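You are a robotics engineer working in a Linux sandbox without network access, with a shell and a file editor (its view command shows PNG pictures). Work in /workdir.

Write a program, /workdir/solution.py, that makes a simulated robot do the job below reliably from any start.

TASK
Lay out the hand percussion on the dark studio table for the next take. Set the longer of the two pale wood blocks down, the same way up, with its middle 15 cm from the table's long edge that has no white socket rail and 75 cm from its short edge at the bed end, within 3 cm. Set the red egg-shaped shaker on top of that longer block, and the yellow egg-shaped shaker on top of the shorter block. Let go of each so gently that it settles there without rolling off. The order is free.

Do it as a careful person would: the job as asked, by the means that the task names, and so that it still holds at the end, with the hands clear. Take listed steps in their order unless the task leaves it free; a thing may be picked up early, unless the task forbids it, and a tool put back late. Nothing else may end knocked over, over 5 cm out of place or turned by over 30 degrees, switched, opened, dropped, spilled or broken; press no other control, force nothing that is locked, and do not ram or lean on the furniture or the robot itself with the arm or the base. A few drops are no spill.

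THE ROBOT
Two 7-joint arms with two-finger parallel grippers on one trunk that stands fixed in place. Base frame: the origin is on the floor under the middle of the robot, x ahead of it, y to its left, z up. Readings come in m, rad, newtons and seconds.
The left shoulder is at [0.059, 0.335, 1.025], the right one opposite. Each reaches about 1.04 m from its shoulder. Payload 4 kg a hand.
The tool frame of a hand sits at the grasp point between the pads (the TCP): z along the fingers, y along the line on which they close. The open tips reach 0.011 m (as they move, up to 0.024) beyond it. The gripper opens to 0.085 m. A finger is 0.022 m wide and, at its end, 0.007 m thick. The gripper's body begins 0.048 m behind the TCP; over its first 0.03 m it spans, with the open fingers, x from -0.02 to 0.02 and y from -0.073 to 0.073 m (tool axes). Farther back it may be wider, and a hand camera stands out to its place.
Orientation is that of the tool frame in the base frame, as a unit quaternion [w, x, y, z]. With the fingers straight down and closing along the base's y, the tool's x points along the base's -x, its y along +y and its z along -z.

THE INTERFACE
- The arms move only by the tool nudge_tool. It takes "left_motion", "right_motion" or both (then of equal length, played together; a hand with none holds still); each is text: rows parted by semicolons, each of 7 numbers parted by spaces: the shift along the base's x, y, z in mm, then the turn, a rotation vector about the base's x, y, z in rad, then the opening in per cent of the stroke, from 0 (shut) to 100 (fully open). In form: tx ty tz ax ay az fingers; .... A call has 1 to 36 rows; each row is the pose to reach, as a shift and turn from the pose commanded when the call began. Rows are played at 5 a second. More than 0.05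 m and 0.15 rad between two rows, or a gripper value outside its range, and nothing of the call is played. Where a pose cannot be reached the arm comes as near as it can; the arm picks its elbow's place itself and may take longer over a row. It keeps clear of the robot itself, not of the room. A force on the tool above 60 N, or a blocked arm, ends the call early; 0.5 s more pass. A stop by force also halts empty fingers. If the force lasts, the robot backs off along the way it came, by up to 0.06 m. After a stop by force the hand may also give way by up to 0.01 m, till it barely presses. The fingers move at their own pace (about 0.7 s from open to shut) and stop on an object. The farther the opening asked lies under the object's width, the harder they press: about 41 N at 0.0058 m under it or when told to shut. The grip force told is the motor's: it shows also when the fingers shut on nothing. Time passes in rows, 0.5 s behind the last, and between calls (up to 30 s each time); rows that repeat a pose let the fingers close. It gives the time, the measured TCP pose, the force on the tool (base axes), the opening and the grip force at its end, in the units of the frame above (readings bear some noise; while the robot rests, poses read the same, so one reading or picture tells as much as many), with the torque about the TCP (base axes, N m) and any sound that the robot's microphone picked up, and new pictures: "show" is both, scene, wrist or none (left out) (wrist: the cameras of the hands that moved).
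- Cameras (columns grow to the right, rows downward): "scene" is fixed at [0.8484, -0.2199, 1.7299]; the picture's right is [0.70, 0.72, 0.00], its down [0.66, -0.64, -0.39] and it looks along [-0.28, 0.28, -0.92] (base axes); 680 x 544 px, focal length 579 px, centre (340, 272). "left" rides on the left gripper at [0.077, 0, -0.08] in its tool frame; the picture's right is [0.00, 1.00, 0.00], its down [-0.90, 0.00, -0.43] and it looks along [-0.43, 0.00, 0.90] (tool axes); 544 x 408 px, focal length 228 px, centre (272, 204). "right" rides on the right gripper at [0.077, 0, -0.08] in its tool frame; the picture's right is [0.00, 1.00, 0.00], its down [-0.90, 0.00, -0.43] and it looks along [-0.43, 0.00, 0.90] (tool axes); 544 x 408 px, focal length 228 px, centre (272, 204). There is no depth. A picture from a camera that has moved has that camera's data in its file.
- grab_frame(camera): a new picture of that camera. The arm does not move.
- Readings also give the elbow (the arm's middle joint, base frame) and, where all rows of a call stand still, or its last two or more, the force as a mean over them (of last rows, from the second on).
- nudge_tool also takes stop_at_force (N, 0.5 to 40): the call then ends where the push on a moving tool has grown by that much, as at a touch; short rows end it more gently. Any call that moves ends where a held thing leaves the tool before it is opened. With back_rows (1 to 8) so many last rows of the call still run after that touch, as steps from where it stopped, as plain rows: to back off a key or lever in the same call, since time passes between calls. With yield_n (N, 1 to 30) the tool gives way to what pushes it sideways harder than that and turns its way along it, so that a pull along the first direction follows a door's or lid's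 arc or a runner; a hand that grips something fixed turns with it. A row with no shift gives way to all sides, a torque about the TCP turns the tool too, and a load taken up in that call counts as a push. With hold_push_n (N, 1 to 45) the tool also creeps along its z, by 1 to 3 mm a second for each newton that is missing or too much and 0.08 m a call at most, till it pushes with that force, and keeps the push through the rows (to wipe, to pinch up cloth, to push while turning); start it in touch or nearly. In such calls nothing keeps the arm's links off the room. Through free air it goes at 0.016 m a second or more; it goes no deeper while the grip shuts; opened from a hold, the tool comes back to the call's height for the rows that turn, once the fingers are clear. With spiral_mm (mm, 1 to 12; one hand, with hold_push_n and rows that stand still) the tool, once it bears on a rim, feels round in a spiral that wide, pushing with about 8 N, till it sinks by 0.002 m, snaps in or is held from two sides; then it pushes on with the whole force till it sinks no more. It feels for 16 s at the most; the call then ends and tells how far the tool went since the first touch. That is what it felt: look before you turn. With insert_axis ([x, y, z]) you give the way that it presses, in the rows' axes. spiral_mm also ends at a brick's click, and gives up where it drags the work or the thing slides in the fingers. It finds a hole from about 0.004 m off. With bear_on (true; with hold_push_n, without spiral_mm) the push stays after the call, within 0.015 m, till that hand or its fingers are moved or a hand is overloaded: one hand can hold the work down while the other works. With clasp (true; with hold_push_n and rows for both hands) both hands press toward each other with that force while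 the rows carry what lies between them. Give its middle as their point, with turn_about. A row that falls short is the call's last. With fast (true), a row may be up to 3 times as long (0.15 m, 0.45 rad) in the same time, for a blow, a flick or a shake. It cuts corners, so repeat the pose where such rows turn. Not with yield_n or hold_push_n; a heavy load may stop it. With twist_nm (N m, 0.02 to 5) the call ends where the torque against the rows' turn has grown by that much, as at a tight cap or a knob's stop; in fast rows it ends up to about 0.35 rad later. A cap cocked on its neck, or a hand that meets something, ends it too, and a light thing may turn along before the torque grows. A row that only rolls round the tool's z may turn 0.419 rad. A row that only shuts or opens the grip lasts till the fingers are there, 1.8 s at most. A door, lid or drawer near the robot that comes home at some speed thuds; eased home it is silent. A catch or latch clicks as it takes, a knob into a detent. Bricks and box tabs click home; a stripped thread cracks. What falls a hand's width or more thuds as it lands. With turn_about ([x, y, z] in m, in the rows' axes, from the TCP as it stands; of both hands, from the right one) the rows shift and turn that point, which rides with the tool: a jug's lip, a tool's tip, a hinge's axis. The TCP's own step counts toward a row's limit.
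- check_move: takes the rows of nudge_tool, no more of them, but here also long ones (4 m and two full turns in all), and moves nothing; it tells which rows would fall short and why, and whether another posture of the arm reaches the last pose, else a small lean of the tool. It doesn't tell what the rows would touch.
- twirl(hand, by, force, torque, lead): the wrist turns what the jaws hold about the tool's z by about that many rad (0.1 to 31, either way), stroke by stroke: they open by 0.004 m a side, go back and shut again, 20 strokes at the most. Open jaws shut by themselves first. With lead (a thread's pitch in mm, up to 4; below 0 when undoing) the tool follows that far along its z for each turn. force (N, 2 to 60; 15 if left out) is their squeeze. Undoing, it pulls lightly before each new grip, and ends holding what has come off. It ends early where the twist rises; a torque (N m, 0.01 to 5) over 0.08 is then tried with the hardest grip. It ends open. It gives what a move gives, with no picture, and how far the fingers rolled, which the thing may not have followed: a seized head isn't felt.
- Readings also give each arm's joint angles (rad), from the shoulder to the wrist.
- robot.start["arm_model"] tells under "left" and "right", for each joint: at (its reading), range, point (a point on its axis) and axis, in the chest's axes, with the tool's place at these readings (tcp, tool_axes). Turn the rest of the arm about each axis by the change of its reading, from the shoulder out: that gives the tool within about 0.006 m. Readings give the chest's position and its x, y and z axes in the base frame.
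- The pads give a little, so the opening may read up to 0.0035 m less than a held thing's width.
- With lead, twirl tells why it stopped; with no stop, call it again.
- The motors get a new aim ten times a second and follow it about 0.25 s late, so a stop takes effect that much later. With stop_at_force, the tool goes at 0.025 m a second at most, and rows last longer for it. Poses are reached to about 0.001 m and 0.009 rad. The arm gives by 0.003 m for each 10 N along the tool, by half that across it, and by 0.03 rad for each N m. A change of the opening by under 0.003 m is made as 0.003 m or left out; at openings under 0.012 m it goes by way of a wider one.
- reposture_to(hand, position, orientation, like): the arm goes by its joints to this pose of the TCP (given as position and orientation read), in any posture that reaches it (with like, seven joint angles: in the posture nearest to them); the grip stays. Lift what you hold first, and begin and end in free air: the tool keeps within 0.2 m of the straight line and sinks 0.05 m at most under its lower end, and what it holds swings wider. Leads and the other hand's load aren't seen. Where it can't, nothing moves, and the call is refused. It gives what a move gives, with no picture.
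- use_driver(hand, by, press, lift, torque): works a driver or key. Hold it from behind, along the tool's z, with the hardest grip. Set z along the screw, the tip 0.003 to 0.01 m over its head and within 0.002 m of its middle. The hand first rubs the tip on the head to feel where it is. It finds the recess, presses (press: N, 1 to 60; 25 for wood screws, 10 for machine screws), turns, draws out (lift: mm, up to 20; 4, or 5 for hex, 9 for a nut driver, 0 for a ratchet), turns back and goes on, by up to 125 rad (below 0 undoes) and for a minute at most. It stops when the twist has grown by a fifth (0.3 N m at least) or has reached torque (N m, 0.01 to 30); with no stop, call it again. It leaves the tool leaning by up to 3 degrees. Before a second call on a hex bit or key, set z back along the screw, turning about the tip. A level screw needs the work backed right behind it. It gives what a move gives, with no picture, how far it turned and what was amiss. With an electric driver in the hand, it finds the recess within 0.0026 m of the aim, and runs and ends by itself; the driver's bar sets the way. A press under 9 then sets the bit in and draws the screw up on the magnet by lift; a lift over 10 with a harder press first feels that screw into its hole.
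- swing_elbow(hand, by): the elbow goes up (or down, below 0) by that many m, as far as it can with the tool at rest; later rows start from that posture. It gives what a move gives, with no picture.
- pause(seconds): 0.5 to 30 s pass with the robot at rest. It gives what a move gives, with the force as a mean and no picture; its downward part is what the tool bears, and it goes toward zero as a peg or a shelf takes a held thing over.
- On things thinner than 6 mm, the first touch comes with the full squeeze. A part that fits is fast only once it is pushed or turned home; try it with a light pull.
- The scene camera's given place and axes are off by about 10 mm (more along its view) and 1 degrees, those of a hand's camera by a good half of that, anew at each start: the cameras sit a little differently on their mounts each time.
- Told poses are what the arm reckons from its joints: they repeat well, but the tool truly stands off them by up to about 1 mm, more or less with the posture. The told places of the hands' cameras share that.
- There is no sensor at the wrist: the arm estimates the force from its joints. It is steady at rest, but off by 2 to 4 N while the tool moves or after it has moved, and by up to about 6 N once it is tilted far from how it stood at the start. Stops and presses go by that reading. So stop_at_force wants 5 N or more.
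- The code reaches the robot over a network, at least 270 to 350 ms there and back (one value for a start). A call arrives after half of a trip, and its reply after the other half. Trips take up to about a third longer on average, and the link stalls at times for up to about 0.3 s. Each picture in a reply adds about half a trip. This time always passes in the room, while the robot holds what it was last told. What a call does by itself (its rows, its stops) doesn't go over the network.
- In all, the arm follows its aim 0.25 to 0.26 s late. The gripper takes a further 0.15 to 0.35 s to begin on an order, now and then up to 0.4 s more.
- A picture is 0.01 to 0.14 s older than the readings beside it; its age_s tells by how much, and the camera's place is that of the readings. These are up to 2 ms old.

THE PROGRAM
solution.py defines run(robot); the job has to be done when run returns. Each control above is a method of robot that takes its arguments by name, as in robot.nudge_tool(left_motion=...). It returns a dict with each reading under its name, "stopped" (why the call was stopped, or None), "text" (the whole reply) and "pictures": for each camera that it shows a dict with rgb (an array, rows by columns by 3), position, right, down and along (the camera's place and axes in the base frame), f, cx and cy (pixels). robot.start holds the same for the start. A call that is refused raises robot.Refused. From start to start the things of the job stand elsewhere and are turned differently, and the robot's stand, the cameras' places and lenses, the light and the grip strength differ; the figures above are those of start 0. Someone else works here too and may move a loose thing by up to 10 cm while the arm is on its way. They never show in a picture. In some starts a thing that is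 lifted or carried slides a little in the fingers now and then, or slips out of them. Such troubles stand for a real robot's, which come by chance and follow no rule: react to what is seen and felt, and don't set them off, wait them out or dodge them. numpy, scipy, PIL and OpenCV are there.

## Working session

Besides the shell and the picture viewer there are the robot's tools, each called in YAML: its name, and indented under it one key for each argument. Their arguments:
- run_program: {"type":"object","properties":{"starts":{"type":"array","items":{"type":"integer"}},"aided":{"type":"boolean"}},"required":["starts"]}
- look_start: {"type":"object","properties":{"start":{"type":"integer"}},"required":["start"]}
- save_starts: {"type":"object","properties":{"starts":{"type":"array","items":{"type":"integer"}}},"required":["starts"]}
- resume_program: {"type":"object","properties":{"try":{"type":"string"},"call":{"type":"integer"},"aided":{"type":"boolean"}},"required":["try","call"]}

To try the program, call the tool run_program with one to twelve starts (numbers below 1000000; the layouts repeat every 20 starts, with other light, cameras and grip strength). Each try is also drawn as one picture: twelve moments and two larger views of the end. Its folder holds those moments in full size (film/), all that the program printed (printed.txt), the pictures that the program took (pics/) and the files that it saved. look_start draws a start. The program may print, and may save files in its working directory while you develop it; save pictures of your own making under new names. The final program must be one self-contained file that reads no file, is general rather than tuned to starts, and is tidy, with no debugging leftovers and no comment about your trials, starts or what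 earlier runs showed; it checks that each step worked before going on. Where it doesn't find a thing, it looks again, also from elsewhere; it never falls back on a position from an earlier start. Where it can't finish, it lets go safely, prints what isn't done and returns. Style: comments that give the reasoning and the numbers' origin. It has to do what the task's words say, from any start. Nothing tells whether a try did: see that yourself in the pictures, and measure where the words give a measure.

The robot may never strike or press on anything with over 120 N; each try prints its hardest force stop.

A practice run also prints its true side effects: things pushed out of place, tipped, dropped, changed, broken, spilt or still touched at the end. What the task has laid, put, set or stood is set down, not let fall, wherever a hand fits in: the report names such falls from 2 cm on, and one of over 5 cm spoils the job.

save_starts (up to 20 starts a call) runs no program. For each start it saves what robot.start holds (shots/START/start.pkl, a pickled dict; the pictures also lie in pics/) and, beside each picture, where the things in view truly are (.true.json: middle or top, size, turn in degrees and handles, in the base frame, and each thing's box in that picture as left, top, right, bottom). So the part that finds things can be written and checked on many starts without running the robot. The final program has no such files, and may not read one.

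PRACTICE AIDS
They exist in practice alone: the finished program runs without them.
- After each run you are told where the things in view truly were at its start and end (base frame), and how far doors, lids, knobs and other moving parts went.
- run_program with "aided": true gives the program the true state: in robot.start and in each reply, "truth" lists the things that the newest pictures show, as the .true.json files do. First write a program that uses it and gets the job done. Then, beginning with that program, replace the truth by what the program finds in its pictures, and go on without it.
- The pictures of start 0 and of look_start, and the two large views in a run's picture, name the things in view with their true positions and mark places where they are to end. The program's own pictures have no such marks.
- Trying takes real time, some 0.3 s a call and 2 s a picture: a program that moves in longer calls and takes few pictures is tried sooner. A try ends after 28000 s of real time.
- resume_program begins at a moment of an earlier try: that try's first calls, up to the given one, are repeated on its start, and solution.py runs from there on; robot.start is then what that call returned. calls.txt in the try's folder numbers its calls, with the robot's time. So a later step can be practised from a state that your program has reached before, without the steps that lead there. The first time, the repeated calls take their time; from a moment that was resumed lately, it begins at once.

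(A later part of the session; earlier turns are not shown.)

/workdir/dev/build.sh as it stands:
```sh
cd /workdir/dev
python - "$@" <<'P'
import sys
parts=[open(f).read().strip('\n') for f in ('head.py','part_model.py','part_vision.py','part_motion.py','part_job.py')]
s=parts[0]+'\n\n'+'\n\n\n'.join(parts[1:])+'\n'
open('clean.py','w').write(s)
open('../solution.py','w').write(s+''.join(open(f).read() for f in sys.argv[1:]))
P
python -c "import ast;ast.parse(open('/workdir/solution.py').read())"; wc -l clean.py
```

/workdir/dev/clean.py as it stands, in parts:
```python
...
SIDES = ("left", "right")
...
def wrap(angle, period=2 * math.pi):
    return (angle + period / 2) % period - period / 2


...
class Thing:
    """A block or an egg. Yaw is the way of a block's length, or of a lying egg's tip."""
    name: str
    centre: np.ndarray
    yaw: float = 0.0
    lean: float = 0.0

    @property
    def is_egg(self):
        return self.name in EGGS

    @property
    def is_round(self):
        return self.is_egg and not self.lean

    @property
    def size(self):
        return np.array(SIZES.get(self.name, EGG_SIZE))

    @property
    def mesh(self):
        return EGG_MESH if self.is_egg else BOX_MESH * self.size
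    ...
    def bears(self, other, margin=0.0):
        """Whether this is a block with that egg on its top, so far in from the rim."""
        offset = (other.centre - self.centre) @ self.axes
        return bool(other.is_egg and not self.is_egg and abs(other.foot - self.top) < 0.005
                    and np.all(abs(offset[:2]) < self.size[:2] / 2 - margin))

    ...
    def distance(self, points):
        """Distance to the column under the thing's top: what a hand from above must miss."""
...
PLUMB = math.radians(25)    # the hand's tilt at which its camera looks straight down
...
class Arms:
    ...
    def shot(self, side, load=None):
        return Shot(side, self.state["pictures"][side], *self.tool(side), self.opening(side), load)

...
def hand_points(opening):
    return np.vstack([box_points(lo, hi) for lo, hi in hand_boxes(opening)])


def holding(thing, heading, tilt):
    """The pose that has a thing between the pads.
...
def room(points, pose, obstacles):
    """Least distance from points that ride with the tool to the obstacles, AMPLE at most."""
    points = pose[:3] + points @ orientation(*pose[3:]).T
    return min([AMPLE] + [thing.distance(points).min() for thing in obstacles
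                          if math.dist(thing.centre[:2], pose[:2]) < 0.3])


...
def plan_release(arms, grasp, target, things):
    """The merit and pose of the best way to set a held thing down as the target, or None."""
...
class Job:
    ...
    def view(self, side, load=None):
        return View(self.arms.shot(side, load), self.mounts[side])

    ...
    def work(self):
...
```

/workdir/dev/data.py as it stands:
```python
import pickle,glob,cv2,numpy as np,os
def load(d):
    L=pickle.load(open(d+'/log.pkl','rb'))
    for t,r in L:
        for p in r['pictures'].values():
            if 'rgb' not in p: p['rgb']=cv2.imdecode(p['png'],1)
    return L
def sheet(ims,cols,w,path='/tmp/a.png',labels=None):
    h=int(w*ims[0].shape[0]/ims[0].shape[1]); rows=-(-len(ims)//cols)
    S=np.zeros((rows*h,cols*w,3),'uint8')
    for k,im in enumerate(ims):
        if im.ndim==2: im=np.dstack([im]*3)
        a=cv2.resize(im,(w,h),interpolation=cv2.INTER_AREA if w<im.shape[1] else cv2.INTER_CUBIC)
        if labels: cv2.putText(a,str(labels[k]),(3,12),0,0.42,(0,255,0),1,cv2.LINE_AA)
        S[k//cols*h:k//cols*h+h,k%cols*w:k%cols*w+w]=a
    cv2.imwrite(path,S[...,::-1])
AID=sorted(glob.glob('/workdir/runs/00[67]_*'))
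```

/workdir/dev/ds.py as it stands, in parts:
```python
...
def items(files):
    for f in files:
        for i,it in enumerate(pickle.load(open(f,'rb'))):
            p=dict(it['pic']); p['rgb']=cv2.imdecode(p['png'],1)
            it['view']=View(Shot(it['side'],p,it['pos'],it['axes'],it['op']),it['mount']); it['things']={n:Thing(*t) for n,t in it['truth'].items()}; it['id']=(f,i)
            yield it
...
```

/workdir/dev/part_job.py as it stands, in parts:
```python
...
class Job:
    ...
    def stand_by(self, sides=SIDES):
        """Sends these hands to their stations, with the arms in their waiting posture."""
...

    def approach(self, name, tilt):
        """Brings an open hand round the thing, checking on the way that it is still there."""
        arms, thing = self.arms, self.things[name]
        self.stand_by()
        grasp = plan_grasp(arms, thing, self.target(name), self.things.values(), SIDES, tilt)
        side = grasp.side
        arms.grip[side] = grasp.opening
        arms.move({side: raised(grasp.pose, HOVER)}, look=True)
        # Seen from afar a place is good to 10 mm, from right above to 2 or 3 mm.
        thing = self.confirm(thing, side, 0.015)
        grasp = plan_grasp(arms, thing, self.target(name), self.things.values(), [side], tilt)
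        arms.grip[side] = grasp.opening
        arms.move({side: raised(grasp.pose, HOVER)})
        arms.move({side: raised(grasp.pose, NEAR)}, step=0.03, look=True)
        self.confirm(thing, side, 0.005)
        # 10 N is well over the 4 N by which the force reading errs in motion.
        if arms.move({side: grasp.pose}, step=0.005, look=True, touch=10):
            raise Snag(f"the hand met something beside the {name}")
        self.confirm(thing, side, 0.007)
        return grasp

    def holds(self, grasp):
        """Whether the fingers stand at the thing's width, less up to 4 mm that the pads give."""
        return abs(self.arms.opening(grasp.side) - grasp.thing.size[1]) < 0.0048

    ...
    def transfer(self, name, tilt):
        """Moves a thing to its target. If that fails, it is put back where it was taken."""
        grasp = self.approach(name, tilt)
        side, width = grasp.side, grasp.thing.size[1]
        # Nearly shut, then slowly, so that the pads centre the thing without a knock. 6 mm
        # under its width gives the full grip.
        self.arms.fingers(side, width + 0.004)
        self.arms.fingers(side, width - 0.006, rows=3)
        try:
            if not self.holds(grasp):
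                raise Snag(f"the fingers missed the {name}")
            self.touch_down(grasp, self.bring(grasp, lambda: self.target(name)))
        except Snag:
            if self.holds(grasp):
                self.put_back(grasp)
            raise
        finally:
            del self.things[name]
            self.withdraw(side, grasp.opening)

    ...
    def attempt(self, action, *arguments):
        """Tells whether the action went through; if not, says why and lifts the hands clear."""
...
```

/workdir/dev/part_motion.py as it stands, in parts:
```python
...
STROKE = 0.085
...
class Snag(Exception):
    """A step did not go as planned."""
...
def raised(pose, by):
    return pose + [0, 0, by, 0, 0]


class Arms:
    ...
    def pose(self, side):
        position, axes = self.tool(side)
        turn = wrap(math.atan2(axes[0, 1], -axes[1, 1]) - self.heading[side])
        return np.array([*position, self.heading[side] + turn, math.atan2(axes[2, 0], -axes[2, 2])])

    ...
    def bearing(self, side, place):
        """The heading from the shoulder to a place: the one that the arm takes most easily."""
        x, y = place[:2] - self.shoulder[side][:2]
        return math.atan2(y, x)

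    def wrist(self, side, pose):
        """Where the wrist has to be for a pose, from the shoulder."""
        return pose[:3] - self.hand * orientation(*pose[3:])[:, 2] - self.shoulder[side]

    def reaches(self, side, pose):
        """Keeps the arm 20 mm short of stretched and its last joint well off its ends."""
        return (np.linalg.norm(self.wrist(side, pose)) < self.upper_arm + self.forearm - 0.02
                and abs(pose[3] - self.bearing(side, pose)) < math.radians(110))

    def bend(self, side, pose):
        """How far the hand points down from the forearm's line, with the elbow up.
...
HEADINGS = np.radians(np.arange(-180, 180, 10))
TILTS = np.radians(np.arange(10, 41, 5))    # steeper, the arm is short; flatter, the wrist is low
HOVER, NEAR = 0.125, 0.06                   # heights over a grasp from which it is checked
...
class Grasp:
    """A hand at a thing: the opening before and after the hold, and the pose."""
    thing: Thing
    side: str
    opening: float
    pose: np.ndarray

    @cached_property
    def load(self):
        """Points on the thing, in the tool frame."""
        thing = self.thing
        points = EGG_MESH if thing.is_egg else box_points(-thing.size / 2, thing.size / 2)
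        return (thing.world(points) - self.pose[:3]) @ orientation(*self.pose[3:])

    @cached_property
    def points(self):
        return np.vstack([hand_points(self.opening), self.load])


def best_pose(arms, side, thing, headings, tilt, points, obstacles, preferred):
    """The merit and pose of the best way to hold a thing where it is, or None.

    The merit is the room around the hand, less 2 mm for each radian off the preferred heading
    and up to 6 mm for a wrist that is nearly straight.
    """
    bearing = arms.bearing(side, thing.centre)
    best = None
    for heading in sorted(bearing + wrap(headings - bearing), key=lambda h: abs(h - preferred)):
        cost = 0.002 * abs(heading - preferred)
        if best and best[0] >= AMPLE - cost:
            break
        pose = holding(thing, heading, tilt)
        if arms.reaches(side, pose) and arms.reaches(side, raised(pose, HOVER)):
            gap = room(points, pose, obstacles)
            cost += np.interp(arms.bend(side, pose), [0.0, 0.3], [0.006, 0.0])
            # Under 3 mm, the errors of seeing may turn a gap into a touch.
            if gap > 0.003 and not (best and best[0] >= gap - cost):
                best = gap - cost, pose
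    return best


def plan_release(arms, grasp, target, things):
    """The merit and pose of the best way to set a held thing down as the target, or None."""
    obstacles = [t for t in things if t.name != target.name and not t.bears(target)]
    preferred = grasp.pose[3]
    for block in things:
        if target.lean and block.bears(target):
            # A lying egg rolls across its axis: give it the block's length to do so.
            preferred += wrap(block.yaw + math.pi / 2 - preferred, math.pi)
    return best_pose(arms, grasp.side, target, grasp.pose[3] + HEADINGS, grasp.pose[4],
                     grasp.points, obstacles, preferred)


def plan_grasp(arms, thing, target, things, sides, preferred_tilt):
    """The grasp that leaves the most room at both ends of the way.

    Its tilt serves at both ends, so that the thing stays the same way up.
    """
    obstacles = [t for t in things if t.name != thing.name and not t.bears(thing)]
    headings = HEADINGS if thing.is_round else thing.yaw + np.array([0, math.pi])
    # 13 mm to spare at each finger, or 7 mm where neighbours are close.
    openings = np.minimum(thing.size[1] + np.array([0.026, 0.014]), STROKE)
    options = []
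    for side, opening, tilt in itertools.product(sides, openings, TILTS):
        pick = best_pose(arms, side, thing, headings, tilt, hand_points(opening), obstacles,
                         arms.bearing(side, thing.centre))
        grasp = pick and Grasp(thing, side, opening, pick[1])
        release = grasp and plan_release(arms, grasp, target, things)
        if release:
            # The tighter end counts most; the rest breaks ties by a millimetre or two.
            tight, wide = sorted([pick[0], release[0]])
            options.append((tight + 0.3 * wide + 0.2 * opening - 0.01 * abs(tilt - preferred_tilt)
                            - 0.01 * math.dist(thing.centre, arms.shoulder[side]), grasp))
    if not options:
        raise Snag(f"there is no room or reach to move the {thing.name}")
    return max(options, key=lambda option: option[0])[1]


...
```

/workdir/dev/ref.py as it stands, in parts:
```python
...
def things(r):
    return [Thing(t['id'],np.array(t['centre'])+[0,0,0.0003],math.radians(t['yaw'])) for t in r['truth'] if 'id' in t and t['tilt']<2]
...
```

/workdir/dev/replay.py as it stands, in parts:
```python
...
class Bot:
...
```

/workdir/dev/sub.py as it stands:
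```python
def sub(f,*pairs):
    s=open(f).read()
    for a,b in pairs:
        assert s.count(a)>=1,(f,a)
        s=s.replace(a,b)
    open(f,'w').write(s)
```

```bash
cd /workdir/dev && python - <<'E'
from sub import sub
sub('part_motion.py',
('''    def reaches(self, side, pose):
        """Keeps the arm 20 mm short of stretched and its last joint well off its ends."""
        return (np.linalg.norm(self.wrist(side, pose)) < self.upper_arm + self.forearm - 0.02
                and abs(pose[3] - self.bearing(side, pose)) < math.radians(110))
''','''    def spare(self, side, pose):
        """How far the arm is short of stretched in a pose."""
        return self.upper_arm + self.forearm - np.linalg.norm(self.wrist(side, pose))

    def reaches(self, side, pose):
        """Keeps the arm 20 mm short of stretched and its last joint well off its ends."""
        return (self.spare(side, pose) > 0.02
                and abs(pose[3] - self.bearing(side, pose)) < math.radians(110))
'''),
('''    The merit is the room around the hand, less 2 mm for each radian off the preferred heading
    and up to 6 mm for a wrist that is nearly straight.
''','''    The merit is the room around the hand, less 2 mm for each radian off the preferred heading,
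    up to 6 mm for a wrist that is nearly straight, and up to 4 mm for an arm that has no reach
    left for a correction.
'''),
('''            cost += np.interp(arms.bend(side, pose), [0.0, 0.3], [0.006, 0.0])
''','''            cost += np.interp(arms.bend(side, pose), [0.0, 0.3], [0.006, 0.0])
            cost += np.interp(arms.spare(side, raised(pose, HOVER)), [0.02, 0.035], [0.004, 0.0])
'''),
('''    @cached_property
    def points(self):
''','''    @property
    def width(self):
        return np.ptp(self.load[:, 1])

    @cached_property
    def points(self):
'''),
('''wrap(block.yaw + math.pi / 2 - preferred, math.pi)''','''wrap(block.yaw + math.pi / 2 - target.yaw, math.pi)'''),
('''    """The grasp that leaves the most room at both ends of the way.

    Its tilt serves at both ends, so that the thing stays the same way up.
    """
    obstacles = [t for t in things if t.name != thing.name and not t.bears(thing)]
    headings = HEADINGS if thing.is_round else thing.yaw + np.array([0, math.pi])
    # 13 mm to spare at each finger, or 7 mm where neighbours are close.
    openings = np.minimum(thing.size[1] + np.array([0.026, 0.014]), STROKE)
    options = []
    for side, opening, tilt in itertools.product(sides, openings, TILTS):
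        pick''','''    """The grasp that leaves the most room at both ends of the way, or None.

    Its tilt serves at both ends, so that the thing stays the same way up.
    """
    obstacles = [t for t in things if t.name != thing.name and not t.bears(thing)]
    across = HEADINGS if thing.is_round else thing.yaw + np.array([0, math.pi])
    # An egg that lies close along a block can only be taken by its ends.
    ways = [(across, thing.size[1])] + [(across + math.pi / 2, thing.size[2])] * bool(thing.lean)
    options = []
    # 13 mm to spare at each finger, or 7 mm where neighbours are close.
    for side, (headings, width), play, tilt in itertools.product(sides, ways, (0.026, 0.014), TILTS):
        opening = min(width + play, STROKE)
        pick'''),
('''            options.append((tight + 0.3 * wide + 0.2 * opening - 0.01 * abs(tilt - preferred_tilt)
                            - 0.01 * math.dist(thing.centre, arms.shoulder[side]), grasp))
    if not options:
        raise Snag(f"there is no room or reach to move the {thing.name}")
    return max(options, key=lambda option: option[0])[1]
''','''            options.append((tight + 0.3 * wide + 0.2 * (play - width)
                            - 0.01 * abs(tilt - preferred_tilt)
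                            - 0.01 * math.dist(thing.centre, arms.shoulder[side]), grasp))
    return max(options, key=lambda option: option[0])[1] if options else None
'''))
sub('part_job.py',
('''    def approach(self, name, tilt):
        """Brings an open hand round the thing, checking on the way that it is still there."""
        arms, thing = self.arms, self.things[name]
        self.stand_by()
        grasp = plan_grasp(arms, thing, self.target(name), self.things.values(), SIDES, tilt)
''','''    def choose_grasp(self, thing, sides, tilt):
        """A grasp that serves to take the thing to its target."""
        target = self.target(thing.name)
        grasp = plan_grasp(self.arms, thing, target, self.things.values(), sides, tilt)
        if grasp is None:
            # What is within the open hand's half span of either place may have gone meanwhile.
            for other in list(self.things.values()):
                if min(other.distance(thing.centre), other.distance(target.centre)) < 0.073:
                    self.attempt(self.find, other.name)
            raise Snag(f"there is no room or reach to move the {thing.name}")
        return grasp

    def approach(self, name, tilt):
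        """Brings an open hand round the thing, checking on the way that it is still there."""
        arms, thing = self.arms, self.things[name]
        self.stand_by()
        grasp = self.choose_grasp(thing, SIDES, tilt)
'''),
('''        grasp = plan_grasp(arms, thing, self.target(name), self.things.values(), [side], tilt)
''','''        grasp = self.choose_grasp(thing, [side], tilt)
'''),
('abs(self.arms.opening(grasp.side) - grasp.thing.size[1])','abs(self.arms.opening(grasp.side) - grasp.width)'),
('side, width = grasp.side, grasp.thing.size[1]','side, width = grasp.side, grasp.width'))
E
python t_plan.py > /tmp/old_plan.txt; bash build.sh tail_dev.py; python t_plan.py > /tmp/new_plan.txt; cat /tmp/new_plan.txt; diff <(cut -d' ' -f1-999 /tmp/old_plan.txt | sed 's/ [0-9.]*s$//') <(sed 's/ [0-9.]*s$//' /tmp/new_plan.txt) | grep '^<' | cut -c1-170
```

```text
1260 clean.py
0 l 0.068 hd  -10-> -10 t25 room 15.0 15.0 lift 60 | r 0.085 hd   20->  20 t20 room 15.0 15.0 lift 70 | r 0.068 hd  -10-> -10 t25 room 15.0 15.0 lift 60 0.3s
1 l 0.068 hd   -0->   0 t25 room 15.0 14.7 lift 60 | r 0.085 hd   20->  20 t25 room 15.0 15.0 lift 70 | r 0.068 hd   10->  20 t25 room 15.0 14.7 lift 60 0.2s
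2 l 0.068 hd  -10-> -30 t25 room 15.0 14.3 lift 60 | r 0.085 hd   20->  20 t25 room 15.0 15.0 lift 70 | r 0.068 hd   20->  20 t25 room 15.0 15.0 lift 60 0.2s
3 l 0.068 hd  -10-> -10 t35 room 15.0 15.0 lift 60 | r 0.085 hd   20->  20 t25 room 15.0 14.4 lift 70 | l 0.068 hd  -40-> -30 t25 room 15.0 14.7 lift 60 0.3s
4 l 0.068 hd  -40-> -40 t25 room 15.0 15.0 lift 60 | r 0.085 hd   20->  20 t15 room 15.0 15.0 lift 70 | r 0.068 hd   40->  40 t25 room 15.0 15.0 lift 60 0.3s
5 l 0.068 hd   20->  20 t25 room 15.0 15.0 lift 60 | r 0.085 hd   20->  20 t25 room 15.0 14.5 lift 60 | r 0.068 hd   10->  10 t35 room 15.0 15.0 lift 60 0.3s
6 l 0.068 hd   -0->   0 t20 room 15.0 15.0 lift 60 | r 0.085 hd   20->  20 t25 room 15.0 15.0 lift 70 | r 0.068 hd   20->  20 t25 room 15.0 15.0 lift 60 0.3s
7 l 0.068 hd  -10-> -10 t25 room 15.0 15.0 lift 60 | r 0.085 hd   20->  20 t25 room 15.0 14.2 lift 70 | r 0.068 hd  -30->  10 t30 room 15.0 13.6 lift 60 0.2s
8 l 0.068 hd  -10-> -20 t25 room 15.0 14.7 lift 60 | r 0.085 hd   20->  20 t25 room 15.0 15.0 lift 70 | r 0.068 hd   10->  10 t25 room 15.0 15.0 lift 60 0.3s
9 l 0.068 hd   10->  20 t25 room 15.0 14.4 lift 60 | r 0.085 hd   20->  20 t20 room 15.0 15.0 lift 70 | r 0.068 hd   10->  10 t25 room 15.0 15.0 lift 60 0.2s
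10 l 0.068 hd  -10-> -10 t25 room 15.0 15.0 lift 60 | r 0.085 hd   20->  20 t25 room 15.0 15.0 lift 40 | r 0.068 hd  -20->  10 t25 room 15.0 14.0 lift 60 0.2s
11 l 0.068 hd  -10-> -10 t25 room 15.0 15.0 lift 60 | r 0.085 hd   20->  20 t25 room 15.0 15.0 lift 70 | r 0.068 hd   10->  10 t25 room 15.0 15.0 lift 60 0.3s
12 l 0.068 hd   50->  50 t25 room 15.0 15.0 lift 60 | r 0.085 hd   20->  20 t20 room 15.0 15.0 lift 70 | r 0.068 hd   10->  10 t25 room 15.0 15.0 lift 60 0.3s
13 l 0.068 hd    0->   0 t25 room 15.0 15.0 lift 70 | r 0.085 hd   20->  20 t30 room 15.0 15.0 lift 40 | r 0.068 hd   10->  10 t35 room 15.0 15.0 lift 60 0.2s
14 l 0.068 hd    0->   0 t20 room 15.0 15.0 lift 60 | r 0.085 hd   20->  20 t20 room 15.0 15.0 lift 45 | r 0.068 hd  -40-> -30 t25 room 15.0 14.7 lift 60 0.3s
15 l 0.068 hd   -0->   0 t25 room 15.0 15.0 lift 60 | r 0.085 hd   20->  20 t25 room 15.0 14.3 lift 60 | r 0.068 hd   10->  10 t35 room 15.0 15.0 lift 60 0.2s
16 l 0.068 hd   10->  10 t20 room 15.0 15.0 lift 60 | r 0.085 hd   20->  20 t15 room 15.0 15.0 lift 70 | r 0.068 hd   10->  10 t20 room 15.0 15.0 lift 60 0.2s
17 l 0.068 hd  -30-> -30 t20 room 15.0 15.0 lift 70 | r 0.085 hd   20->  20 t25 room 15.0 15.0 lift 70 | r 0.068 hd   20->  20 t25 room 15.0 15.0 lift 60 0.3s
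18 l 0.056 hd   40->  40 t30 room  5.6 15.0 lift 60 | r 0.085 hd   20->  20 t25 room 15.0 15.0 lift 70 | r 0.068 hd    0->  10 t25 room 15.0 14.7 lift 60 0.3s
19 l 0.068 hd  -10-> -20 t25 room 15.0 14.7 lift 60 | r 0.085 hd   20->  20 t25 room 15.0 15.0 lift 70 | r 0.068 hd  -10-> -10 t25 room 15.0 14.9 lift 60 0.2s
< 1 l 0.068 hd   -0->   0 t25 room 15.0 14.7 lift 60 | r 0.085 hd   20->  20 t25 room 15.0 15.0 lift 70 | r 0.068 hd   10->  10 t25 room 15.0 15.0 lift 60
< 3 l 0.068 hd  -10-> -10 t30 room 15.0 15.0 lift 60 | r 0.085 hd   20->  20 t25 room 15.0 15.0 lift 70 | r 0.068 hd   20->  20 t25 room 15.0 15.0 lift 60
< 5 l 0.068 hd  -10-> -10 t20 room 15.0 15.0 lift 60 | r 0.085 hd   20->  20 t25 room 15.0 15.0 lift 60 | r 0.068 hd   10->  10 t35 room 15.0 15.0 lift 60
< 6 l 0.068 hd   -0->   0 t20 room 15.0 15.0 lift 60 | r 0.085 hd   20->  20 t20 room 15.0 15.0 lift 70 | r 0.068 hd   20->  20 t25 room 15.0 15.0 lift 60
< 7 l 0.068 hd  -10-> -10 t25 room 15.0 15.0 lift 60 | r 0.085 hd   20->  20 t25 room 15.0 15.0 lift 70 | r 0.068 hd    0->  20 t25 room 15.0 14.3 lift 60
< 10 l 0.068 hd  -10-> -10 t25 room 15.0 15.0 lift 60 | r 0.085 hd   20->  20 t25 room 15.0 15.0 lift 40 | r 0.068 hd  -20->  -0 t25 room 15.0 14.3 lift 60
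< 13 l 0.068 hd    0->   0 t25 room 15.0 15.0 lift 70 | r 0.085 hd   20->  20 t30 room 15.0 15.0 lift 40 | r 0.068 hd   10->  20 t30 room 15.0 14.7 lift 60
< 15 l 0.068 hd   -0->   0 t25 room 15.0 15.0 lift 60 | r 0.085 hd   20->  20 t25 room 15.0 15.0 lift 60 | r 0.068 hd   10->  10 t35 room 15.0 15.0 lift 60
< 18 l 0.056 hd   40->  40 t25 room  5.8 15.0 lift 60 | r 0.085 hd   20->  20 t25 room 15.0 15.0 lift 70 | r 0.068 hd    0->  -0 t25 room 15.0 15.0 lift 60
< 19 l 0.068 hd  -10-> -20 t25 room 15.0 14.7 lift 60 | r 0.085 hd   20->  20 t25 room 15.0 15.0 lift 70 | r 0.068 hd  -10-> -10 t25 room 15.0 15.0 lift 60
```

```bash
cd /workdir/runs && tail -n 3 010_start48/calls.txt | cut -c1-200; tail -n 3 010_start49/calls.txt | cut -c1-200; cd ../dev; python - <<'E'
import pickle
for d in ('010_start48','010_start49'):
    L=pickle.load(open('/workdir/runs/'+d+'/log.pkl','rb'))
    for t in [x for x in L if x[2].get('truth')][-3:]:
        print(d,[(q['name'][:3],q['centre']) for q in t[2]['truth'] if q['name'] in('egg shaker','wood block')])
E
```

```text
76 201.3 s nudge_tool
77 204.4 s nudge_tool
78 207.6 s nudge_tool
86 204.7 s nudge_tool
87 207.3 s nudge_tool
88 210.7 s nudge_tool
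010_start48 [('woo', [0.751, 0.02, 0.746]), ('egg', [0.875, 0.622, 0.743]), ('egg', [0.693, 0.295, 0.786]), ('woo', [0.696, 0.295, 0.746]), ('egg', [0.67, 0.13, 0.752])]
010_start48 [('woo', [0.751, 0.02, 0.746]), ('egg', [0.875, 0.622, 0.743]), ('egg', [0.693, 0.295, 0.786]), ('woo', [0.696, 0.295, 0.746]), ('egg', [0.67, 0.13, 0.752])]
010_start48 [('woo', [0.751, 0.02, 0.746]), ('egg', [0.875, 0.622, 0.743]), ('egg', [0.693, 0.295, 0.786]), ('woo', [0.696, 0.295, 0.746]), ('egg', [0.67, 0.13, 0.752])]
010_start49 [('woo', [0.749, 0.02, 0.746]), ('egg', [0.751, -0.052, 0.743]), ('egg', [0.685, 0.385, 0.795]), ('woo', [0.685, 0.384, 0.746]), ('egg', [0.67, 0.13, 0.752])]
010_start49 [('woo', [0.749, 0.02, 0.746]), ('egg', [0.751, -0.052, 0.743]), ('egg', [0.685, 0.385, 0.795]), ('woo', [0.685, 0.384, 0.746]), ('egg', [0.67, 0.13, 0.752])]
010_start49 [('woo', [0.749, 0.02, 0.746]), ('egg', [0.751, -0.052, 0.743]), ('egg', [0.685, 0.385, 0.795]), ('woo', [0.685, 0.384, 0.746]), ('egg', [0.67, 0.13, 0.752])]
```

resume_program:
  try: "010_start49"
  call: 88

```text
start 49: the program ran to its end; ended at 350 s after 47 calls; force stops 0; side effects: none; picture: runs/012_start49/film.png
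truly, at the start (base frame, m): wood block middle [0.701, -0.285, 0.746], turned 20.0 degrees; studio table front top [0.73, 0.01, 0.725], turned 0.0 degrees; egg shaker middle [0.815, -0.169, 0.752], turned 49.0 degrees; egg shaker middle [0.804, 0.407, 0.752], turned 16.0 degrees; wood block middle [0.685, 0.384, 0.746], turned -40.0 degrees; egg shaker middle [0.67, 0.13, 0.752], turned 0.0 degrees
truly, at the end (base frame, m): wood block middle [0.749, 0.02, 0.746], turned 22.0 degrees; studio table front top [0.73, 0.01, 0.725], turned 0.0 degrees; egg shaker middle [0.751, -0.052, 0.743], turned 11.0 degrees; egg shaker middle [0.685, 0.385, 0.795], turned 29.0 degrees; wood block middle [0.685, 0.384, 0.746], turned -40.0 degrees; egg shaker middle [0.67, 0.13, 0.752], turned 0.0 degrees; rechargeable battery middle [0.897, -0.429, 0.735], turned -90.0 degrees; cassette middle [0.915, 0.39, 0.731], turned -86.0 degrees; rechargeable battery middle [0.925, -0.429, 0.735], turned -90.0 degrees; purple instrument cable plug middle [0.941, -0.335, 0.731], turned -91.0 degrees; red patch cable plug middle [0.929, 0.236, 0.729], turned -91.0 degrees; purple instrument cable plug middle [0.941, -0.265, 0.731], turned 91.0 degrees; parts tray middle [0.925, -0.46, 0.734], turned -90.0 degrees; nine volt battery middle [0.925, -0.495, 0.737], turned 0.0 degrees; alkaline battery middle [0.953, -0.429, 0.735], turned -90.0 degrees; green patch cable plug middle [0.929, -0.187, 0.729], turned -91.0 degrees
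truly, parts that move: drum machine step eight button slides from 0 (shut) to 3 (open) mm: -0 at the start, -0 to -0 on the way, -0 at the end; drum machine step seven button slides from 0 (shut) to 3 (open) mm: -0 at the start, -0 to -0 on the way, -0 at the end; drum machine step one button slides from 0 (shut) to 3 (open) mm: -0 at the start, -0 to -0 on the way, -0 at the end; drum machine step two button slides from 0 (shut) to 3 (open) mm: -0 at the start, -0 to -0 on the way, -0 at the end; drum machine step three button slides from 0 (shut) to 3 (open) mm: -0 at the start, -0 to -0 on the way, -0 at the end; drum machine step four button slides from 0 (shut) to 3 (open) mm: -0 at the start, -0 to -0 on the way, -0 at the end; drum machine step five button slides from 0 (shut) to 3 (open) mm: -0 at the start, -0 to -0 on the way, -0 at the end; drum machine step six button slides from 0 (shut) to 3 (open) mm: -0 at the start, -0 to -0 on the way, -0 at the end
there is no room or reach to move the yellow egg
the red egg has moved
there is no room or reach to move the red egg
there is no room or reach to move the red egg
there is no room or reach to move the red egg
there is no room or reach to move the red egg
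there is no room or reach to move the red egg
there is no room or reach to move the red egg
there is no room or reach to move the red egg
there is no room or reach to move the red egg
there is no room or reach to move the red egg
done: the yellow egg is on the short block
done: the long block is at its place
NOT DONE: the red egg is not on the long block
t 349.8 calls 48 cpu 11
```

```bash
cd /workdir/dev && cat > /tmp/r12.py <<'E'
import sys; sys.path.insert(0,'/workdir/dev')
import clean as C
from replay import *
np.set_printoptions(precision=3,suppress=True,linewidth=220)
L=load('/workdir/runs/012_start49'); bot=Bot(L); job=Job(bot); obs=job.observe
def observe(view,held=None):
    seen=obs(view,held)
    if bot.i<26: print(bot.i,L[bot.i][0][-20:],view.shot.side[0],*['%s q%.2f %s %.2f %.1f|'%(n[:3],s.quality,job.things[n].centre,job.things[n].yaw,job.things[n].lean) for n,s in seen.items() if n[:3] in('red','lon')])
    return seen
job.observe=observe
try: job.work()
except End: print('end')
pickle.dump((job.things,job.level,job.goal),open('/tmp/things.pkl','wb'))
th=job.things['red egg']; obst=[t for t in job.things.values() if t is not th]
for a in np.radians([0,30,60,90,120,150,180,210,240,270,300,330]):
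    h=wrap(th.yaw+a)
    print(round(math.degrees(a)),round(math.degrees(h)),[[ (round(1000*room(hand_points(o),holding(th,h,t),obst))) for t in TILTS[::2]] for o in (.056,.069)],job.arms.reaches('right',holding(th,h,PLUMB)),job.arms.reaches('left',holding(th,h,PLUMB)))
E
python /tmp/r12.py | uniq; ls ../runs/012_start49/pics | tail -4
```

```text
1 survey l lon q0.99 [0.75  0.032 0.761] 0.38 0.0|
1 survey r lon q0.97 [ 0.747 -0.005  0.761] 0.39 0.0| red q0.86 [ 0.748 -0.081  0.767] 0.00 0.0|
2 survey l
2 survey r lon q0.90 [ 0.75  -0.006  0.761] 0.39 0.0|
3 survey l
3 survey r lon q0.98 [ 0.751 -0.002  0.761] 0.39 0.0| red q0.95 [ 0.756 -0.075  0.767] 0.00 0.0|
4 survey l
4 survey r
5 survey l
5 survey r red q1.00 [ 0.746 -0.062  0.767] 0.00 0.0|
10 ch/choose_grasp/find l
11 ch/choose_grasp/find l
there is no room or reach to move the yellow egg
13 ep/transfer/approach r lon q0.99 [0.748 0.019 0.748] 0.38 0.0| red q0.87 [ 0.751 -0.058  0.754] 0.00 0.0|
15 ep/transfer/approach r lon q0.99 [0.747 0.019 0.748] 0.38 0.0| red q1.00 [ 0.75  -0.053  0.745] 1.76 1.7|
the red egg has moved
18 ch/choose_grasp/find l lon q0.99 [0.748 0.022 0.748] 0.38 0.0| red q0.96 [ 0.752 -0.053  0.745] 1.68 1.7|
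19 ch/choose_grasp/find l lon q0.99 [0.748 0.021 0.748] 0.38 0.0| red q1.00 [ 0.751 -0.051  0.745] 1.78 1.7|
there is no room or reach to move the red egg
21 ch/choose_grasp/find l lon q0.99 [0.748 0.022 0.748] 0.38 0.0| red q0.96 [ 0.752 -0.052  0.745] 1.69 1.7|
22 ch/choose_grasp/find l lon q0.99 [0.749 0.021 0.748] 0.38 0.0| red q1.00 [ 0.751 -0.051  0.745] 1.77 1.7|
there is no room or reach to move the red egg
24 ch/choose_grasp/find l lon q0.99 [0.748 0.022 0.748] 0.38 0.0| red q0.90 [ 0.752 -0.052  0.745] 1.73 1.7|
25 ch/choose_grasp/find l lon q0.99 [0.748 0.021 0.748] 0.38 0.0| red q1.00 [ 0.751 -0.052  0.745] 1.78 1.7|
there is no room or reach to move the red egg
0 102 [[15, 15, 15, 15], [15, 15, 15, 15]] False False
30 132 [[7, 11, 12, 13], [10, 10, 11, 12]] False False
60 162 [[-1, -2, -2, -1], [-6, -6, -6, -5]] False False
90 -168 [[-5, -5, -9, -13], [-11, -11, -11, -11]] False False
120 -138 [[-5, -7, -9, -13], [-11, -12, -13, -13]] False False
150 -108 [[0, -4, -9, -13], [-3, -5, -8, -11]] False False
180 -78 [[4, 1, -3, -6], [4, 0, -4, -7]] False True
210 -48 [[0, -4, -9, -13], [3, -2, -6, -11]] True True
240 -18 [[-3, -5, -9, -13], [-7, -8, -10, -11]] True True
270 12 [[-5, -5, -9, -13], [-11, -11, -12, -12]] True True
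300 42 [[-5, -5, -5, -7], [-11, -11, -11, -10]] True False
330 72 [[2, 2, 2, 3], [-1, -2, -1, 0]] True False
169_left.json
169_left.png
171_right.json
171_right.png
```

```bash
cd /workdir/dev && python - <<'E'
from sub import sub
sub('part_motion.py',
('''    # An egg that lies close along a block can only be taken by its ends.
    ways = [(across, thing.size[1])] + [(across + math.pi / 2, thing.size[2])] * bool(thing.lean)
''','''    # Where a lying egg cannot be taken across, fingers opened for its length take it any way.
    ways = [(across, thing.size[1])] + [(HEADINGS, thing.size[2])] * bool(thing.lean)
'''))
E
bash build.sh tail_dev.py; cat > /tmp/p.py <<'E'
import sys,pickle,types; sys.path.insert(0,'/workdir/dev')
from clean import *
things,level,goal=pickle.load(open('/tmp/things.pkl','rb'))
L=pickle.load(open('/workdir/runs/012_start49/log.pkl','rb'))
job=Job(types.SimpleNamespace(start=L[0][2])); job.things,job.level,job.goal=things,level,goal
g=plan_grasp(job.arms,things['red egg'],job.target('red egg'),things.values(),SIDES,PLUMB)
print(g and (g.side,g.opening,g.pose,g.width,plan_release(job.arms,g,job.target('red egg'),things.values())), job.arms.upper_arm+job.arms.forearm, job.arms.hand)
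E
python /tmp/p.py
```

```text
1260 clean.py
('right', np.float64(0.081), array([ 0.75192409, -0.06003149,  0.75520391,  1.57079633,  0.6981317 ]), np.float64(0.04266472156730161), (np.float64(0.014317121085884638), array([0.74798334, 0.01231203, 0.79820391, 1.3962634 , 0.6981317 ]))) 0.7352963744532648 0.3095003231016084
```

resume_program:
  try: "010_start49"
  call: 88

```text
start 49: the program ran to its end; ended at 386 s after 49 calls; force stops 0; side effects: none; picture: runs/013_start49/film.png
truly, at the start (base frame, m): wood block middle [0.701, -0.285, 0.746], turned 20.0 degrees; studio table front top [0.73, 0.01, 0.725], turned 0.0 degrees; egg shaker middle [0.815, -0.169, 0.752], turned 49.0 degrees; egg shaker middle [0.804, 0.407, 0.752], turned 16.0 degrees; wood block middle [0.685, 0.384, 0.746], turned -40.0 degrees; egg shaker middle [0.67, 0.13, 0.752], turned 0.0 degrees
truly, at the end (base frame, m): wood block middle [0.749, 0.02, 0.746], turned 22.0 degrees; studio table front top [0.73, 0.01, 0.725], turned 0.0 degrees; egg shaker middle [0.748, 0.02, 0.786], turned 0.0 degrees; egg shaker middle [0.685, 0.385, 0.795], turned 29.0 degrees; wood block middle [0.685, 0.384, 0.746], turned -40.0 degrees; egg shaker middle [0.67, 0.13, 0.752], turned 0.0 degrees; rechargeable battery middle [0.897, -0.429, 0.735], turned -90.0 degrees; cassette middle [0.915, 0.39, 0.731], turned -86.0 degrees; rechargeable battery middle [0.925, -0.429, 0.735], turned -90.0 degrees; purple instrument cable plug middle [0.941, -0.335, 0.731], turned -91.0 degrees; red patch cable plug middle [0.929, 0.236, 0.729], turned -91.0 degrees; purple instrument cable plug middle [0.941, -0.265, 0.731], turned 91.0 degrees; parts tray middle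 [0.925, -0.46, 0.734], turned -90.0 degrees; nine volt battery middle [0.925, -0.495, 0.737], turned 0.0 degrees; green patch cable plug middle [0.929, -0.187, 0.729], turned -91.0 degrees; alkaline battery middle [0.953, -0.429, 0.735], turned -90.0 degrees
truly, parts that move: drum machine step eight button slides from 0 (shut) to 3 (open) mm: -0 at the start, -0 to -0 on the way, -0 at the end; drum machine step seven button slides from 0 (shut) to 3 (open) mm: -0 at the start, -0 to -0 on the way, -0 at the end; drum machine step six button slides from 0 (shut) to 3 (open) mm: -0 at the start, -0 to -0 on the way, -0 at the end; drum machine step one button slides from 0 (shut) to 3 (open) mm: -0 at the start, -0 to -0 on the way, -0 at the end; drum machine step two button slides from 0 (shut) to 3 (open) mm: -0 at the start, -0 to -0 on the way, -0 at the end; drum machine step three button slides from 0 (shut) to 3 (open) mm: -0 at the start, -0 to -0 on the way, -0 at the end; drum machine step four button slides from 0 (shut) to 3 (open) mm: -0 at the start, -0 to -0 on the way, -0 at the end; drum machine step five button slides from 0 (shut) to 3 (open) mm: -0 at the start, -0 to -0 on the way, -0 at the end
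the right camera saw too little to be calibrated
the right camera saw too little to be calibrated
the right camera saw too little to be calibrated
there is no room or reach to move the yellow egg
the red egg has moved
done: the yellow egg is on the short block
done: the long block is at its place
done: the red egg is on the long block
t 385.9 calls 50 cpu 30
```

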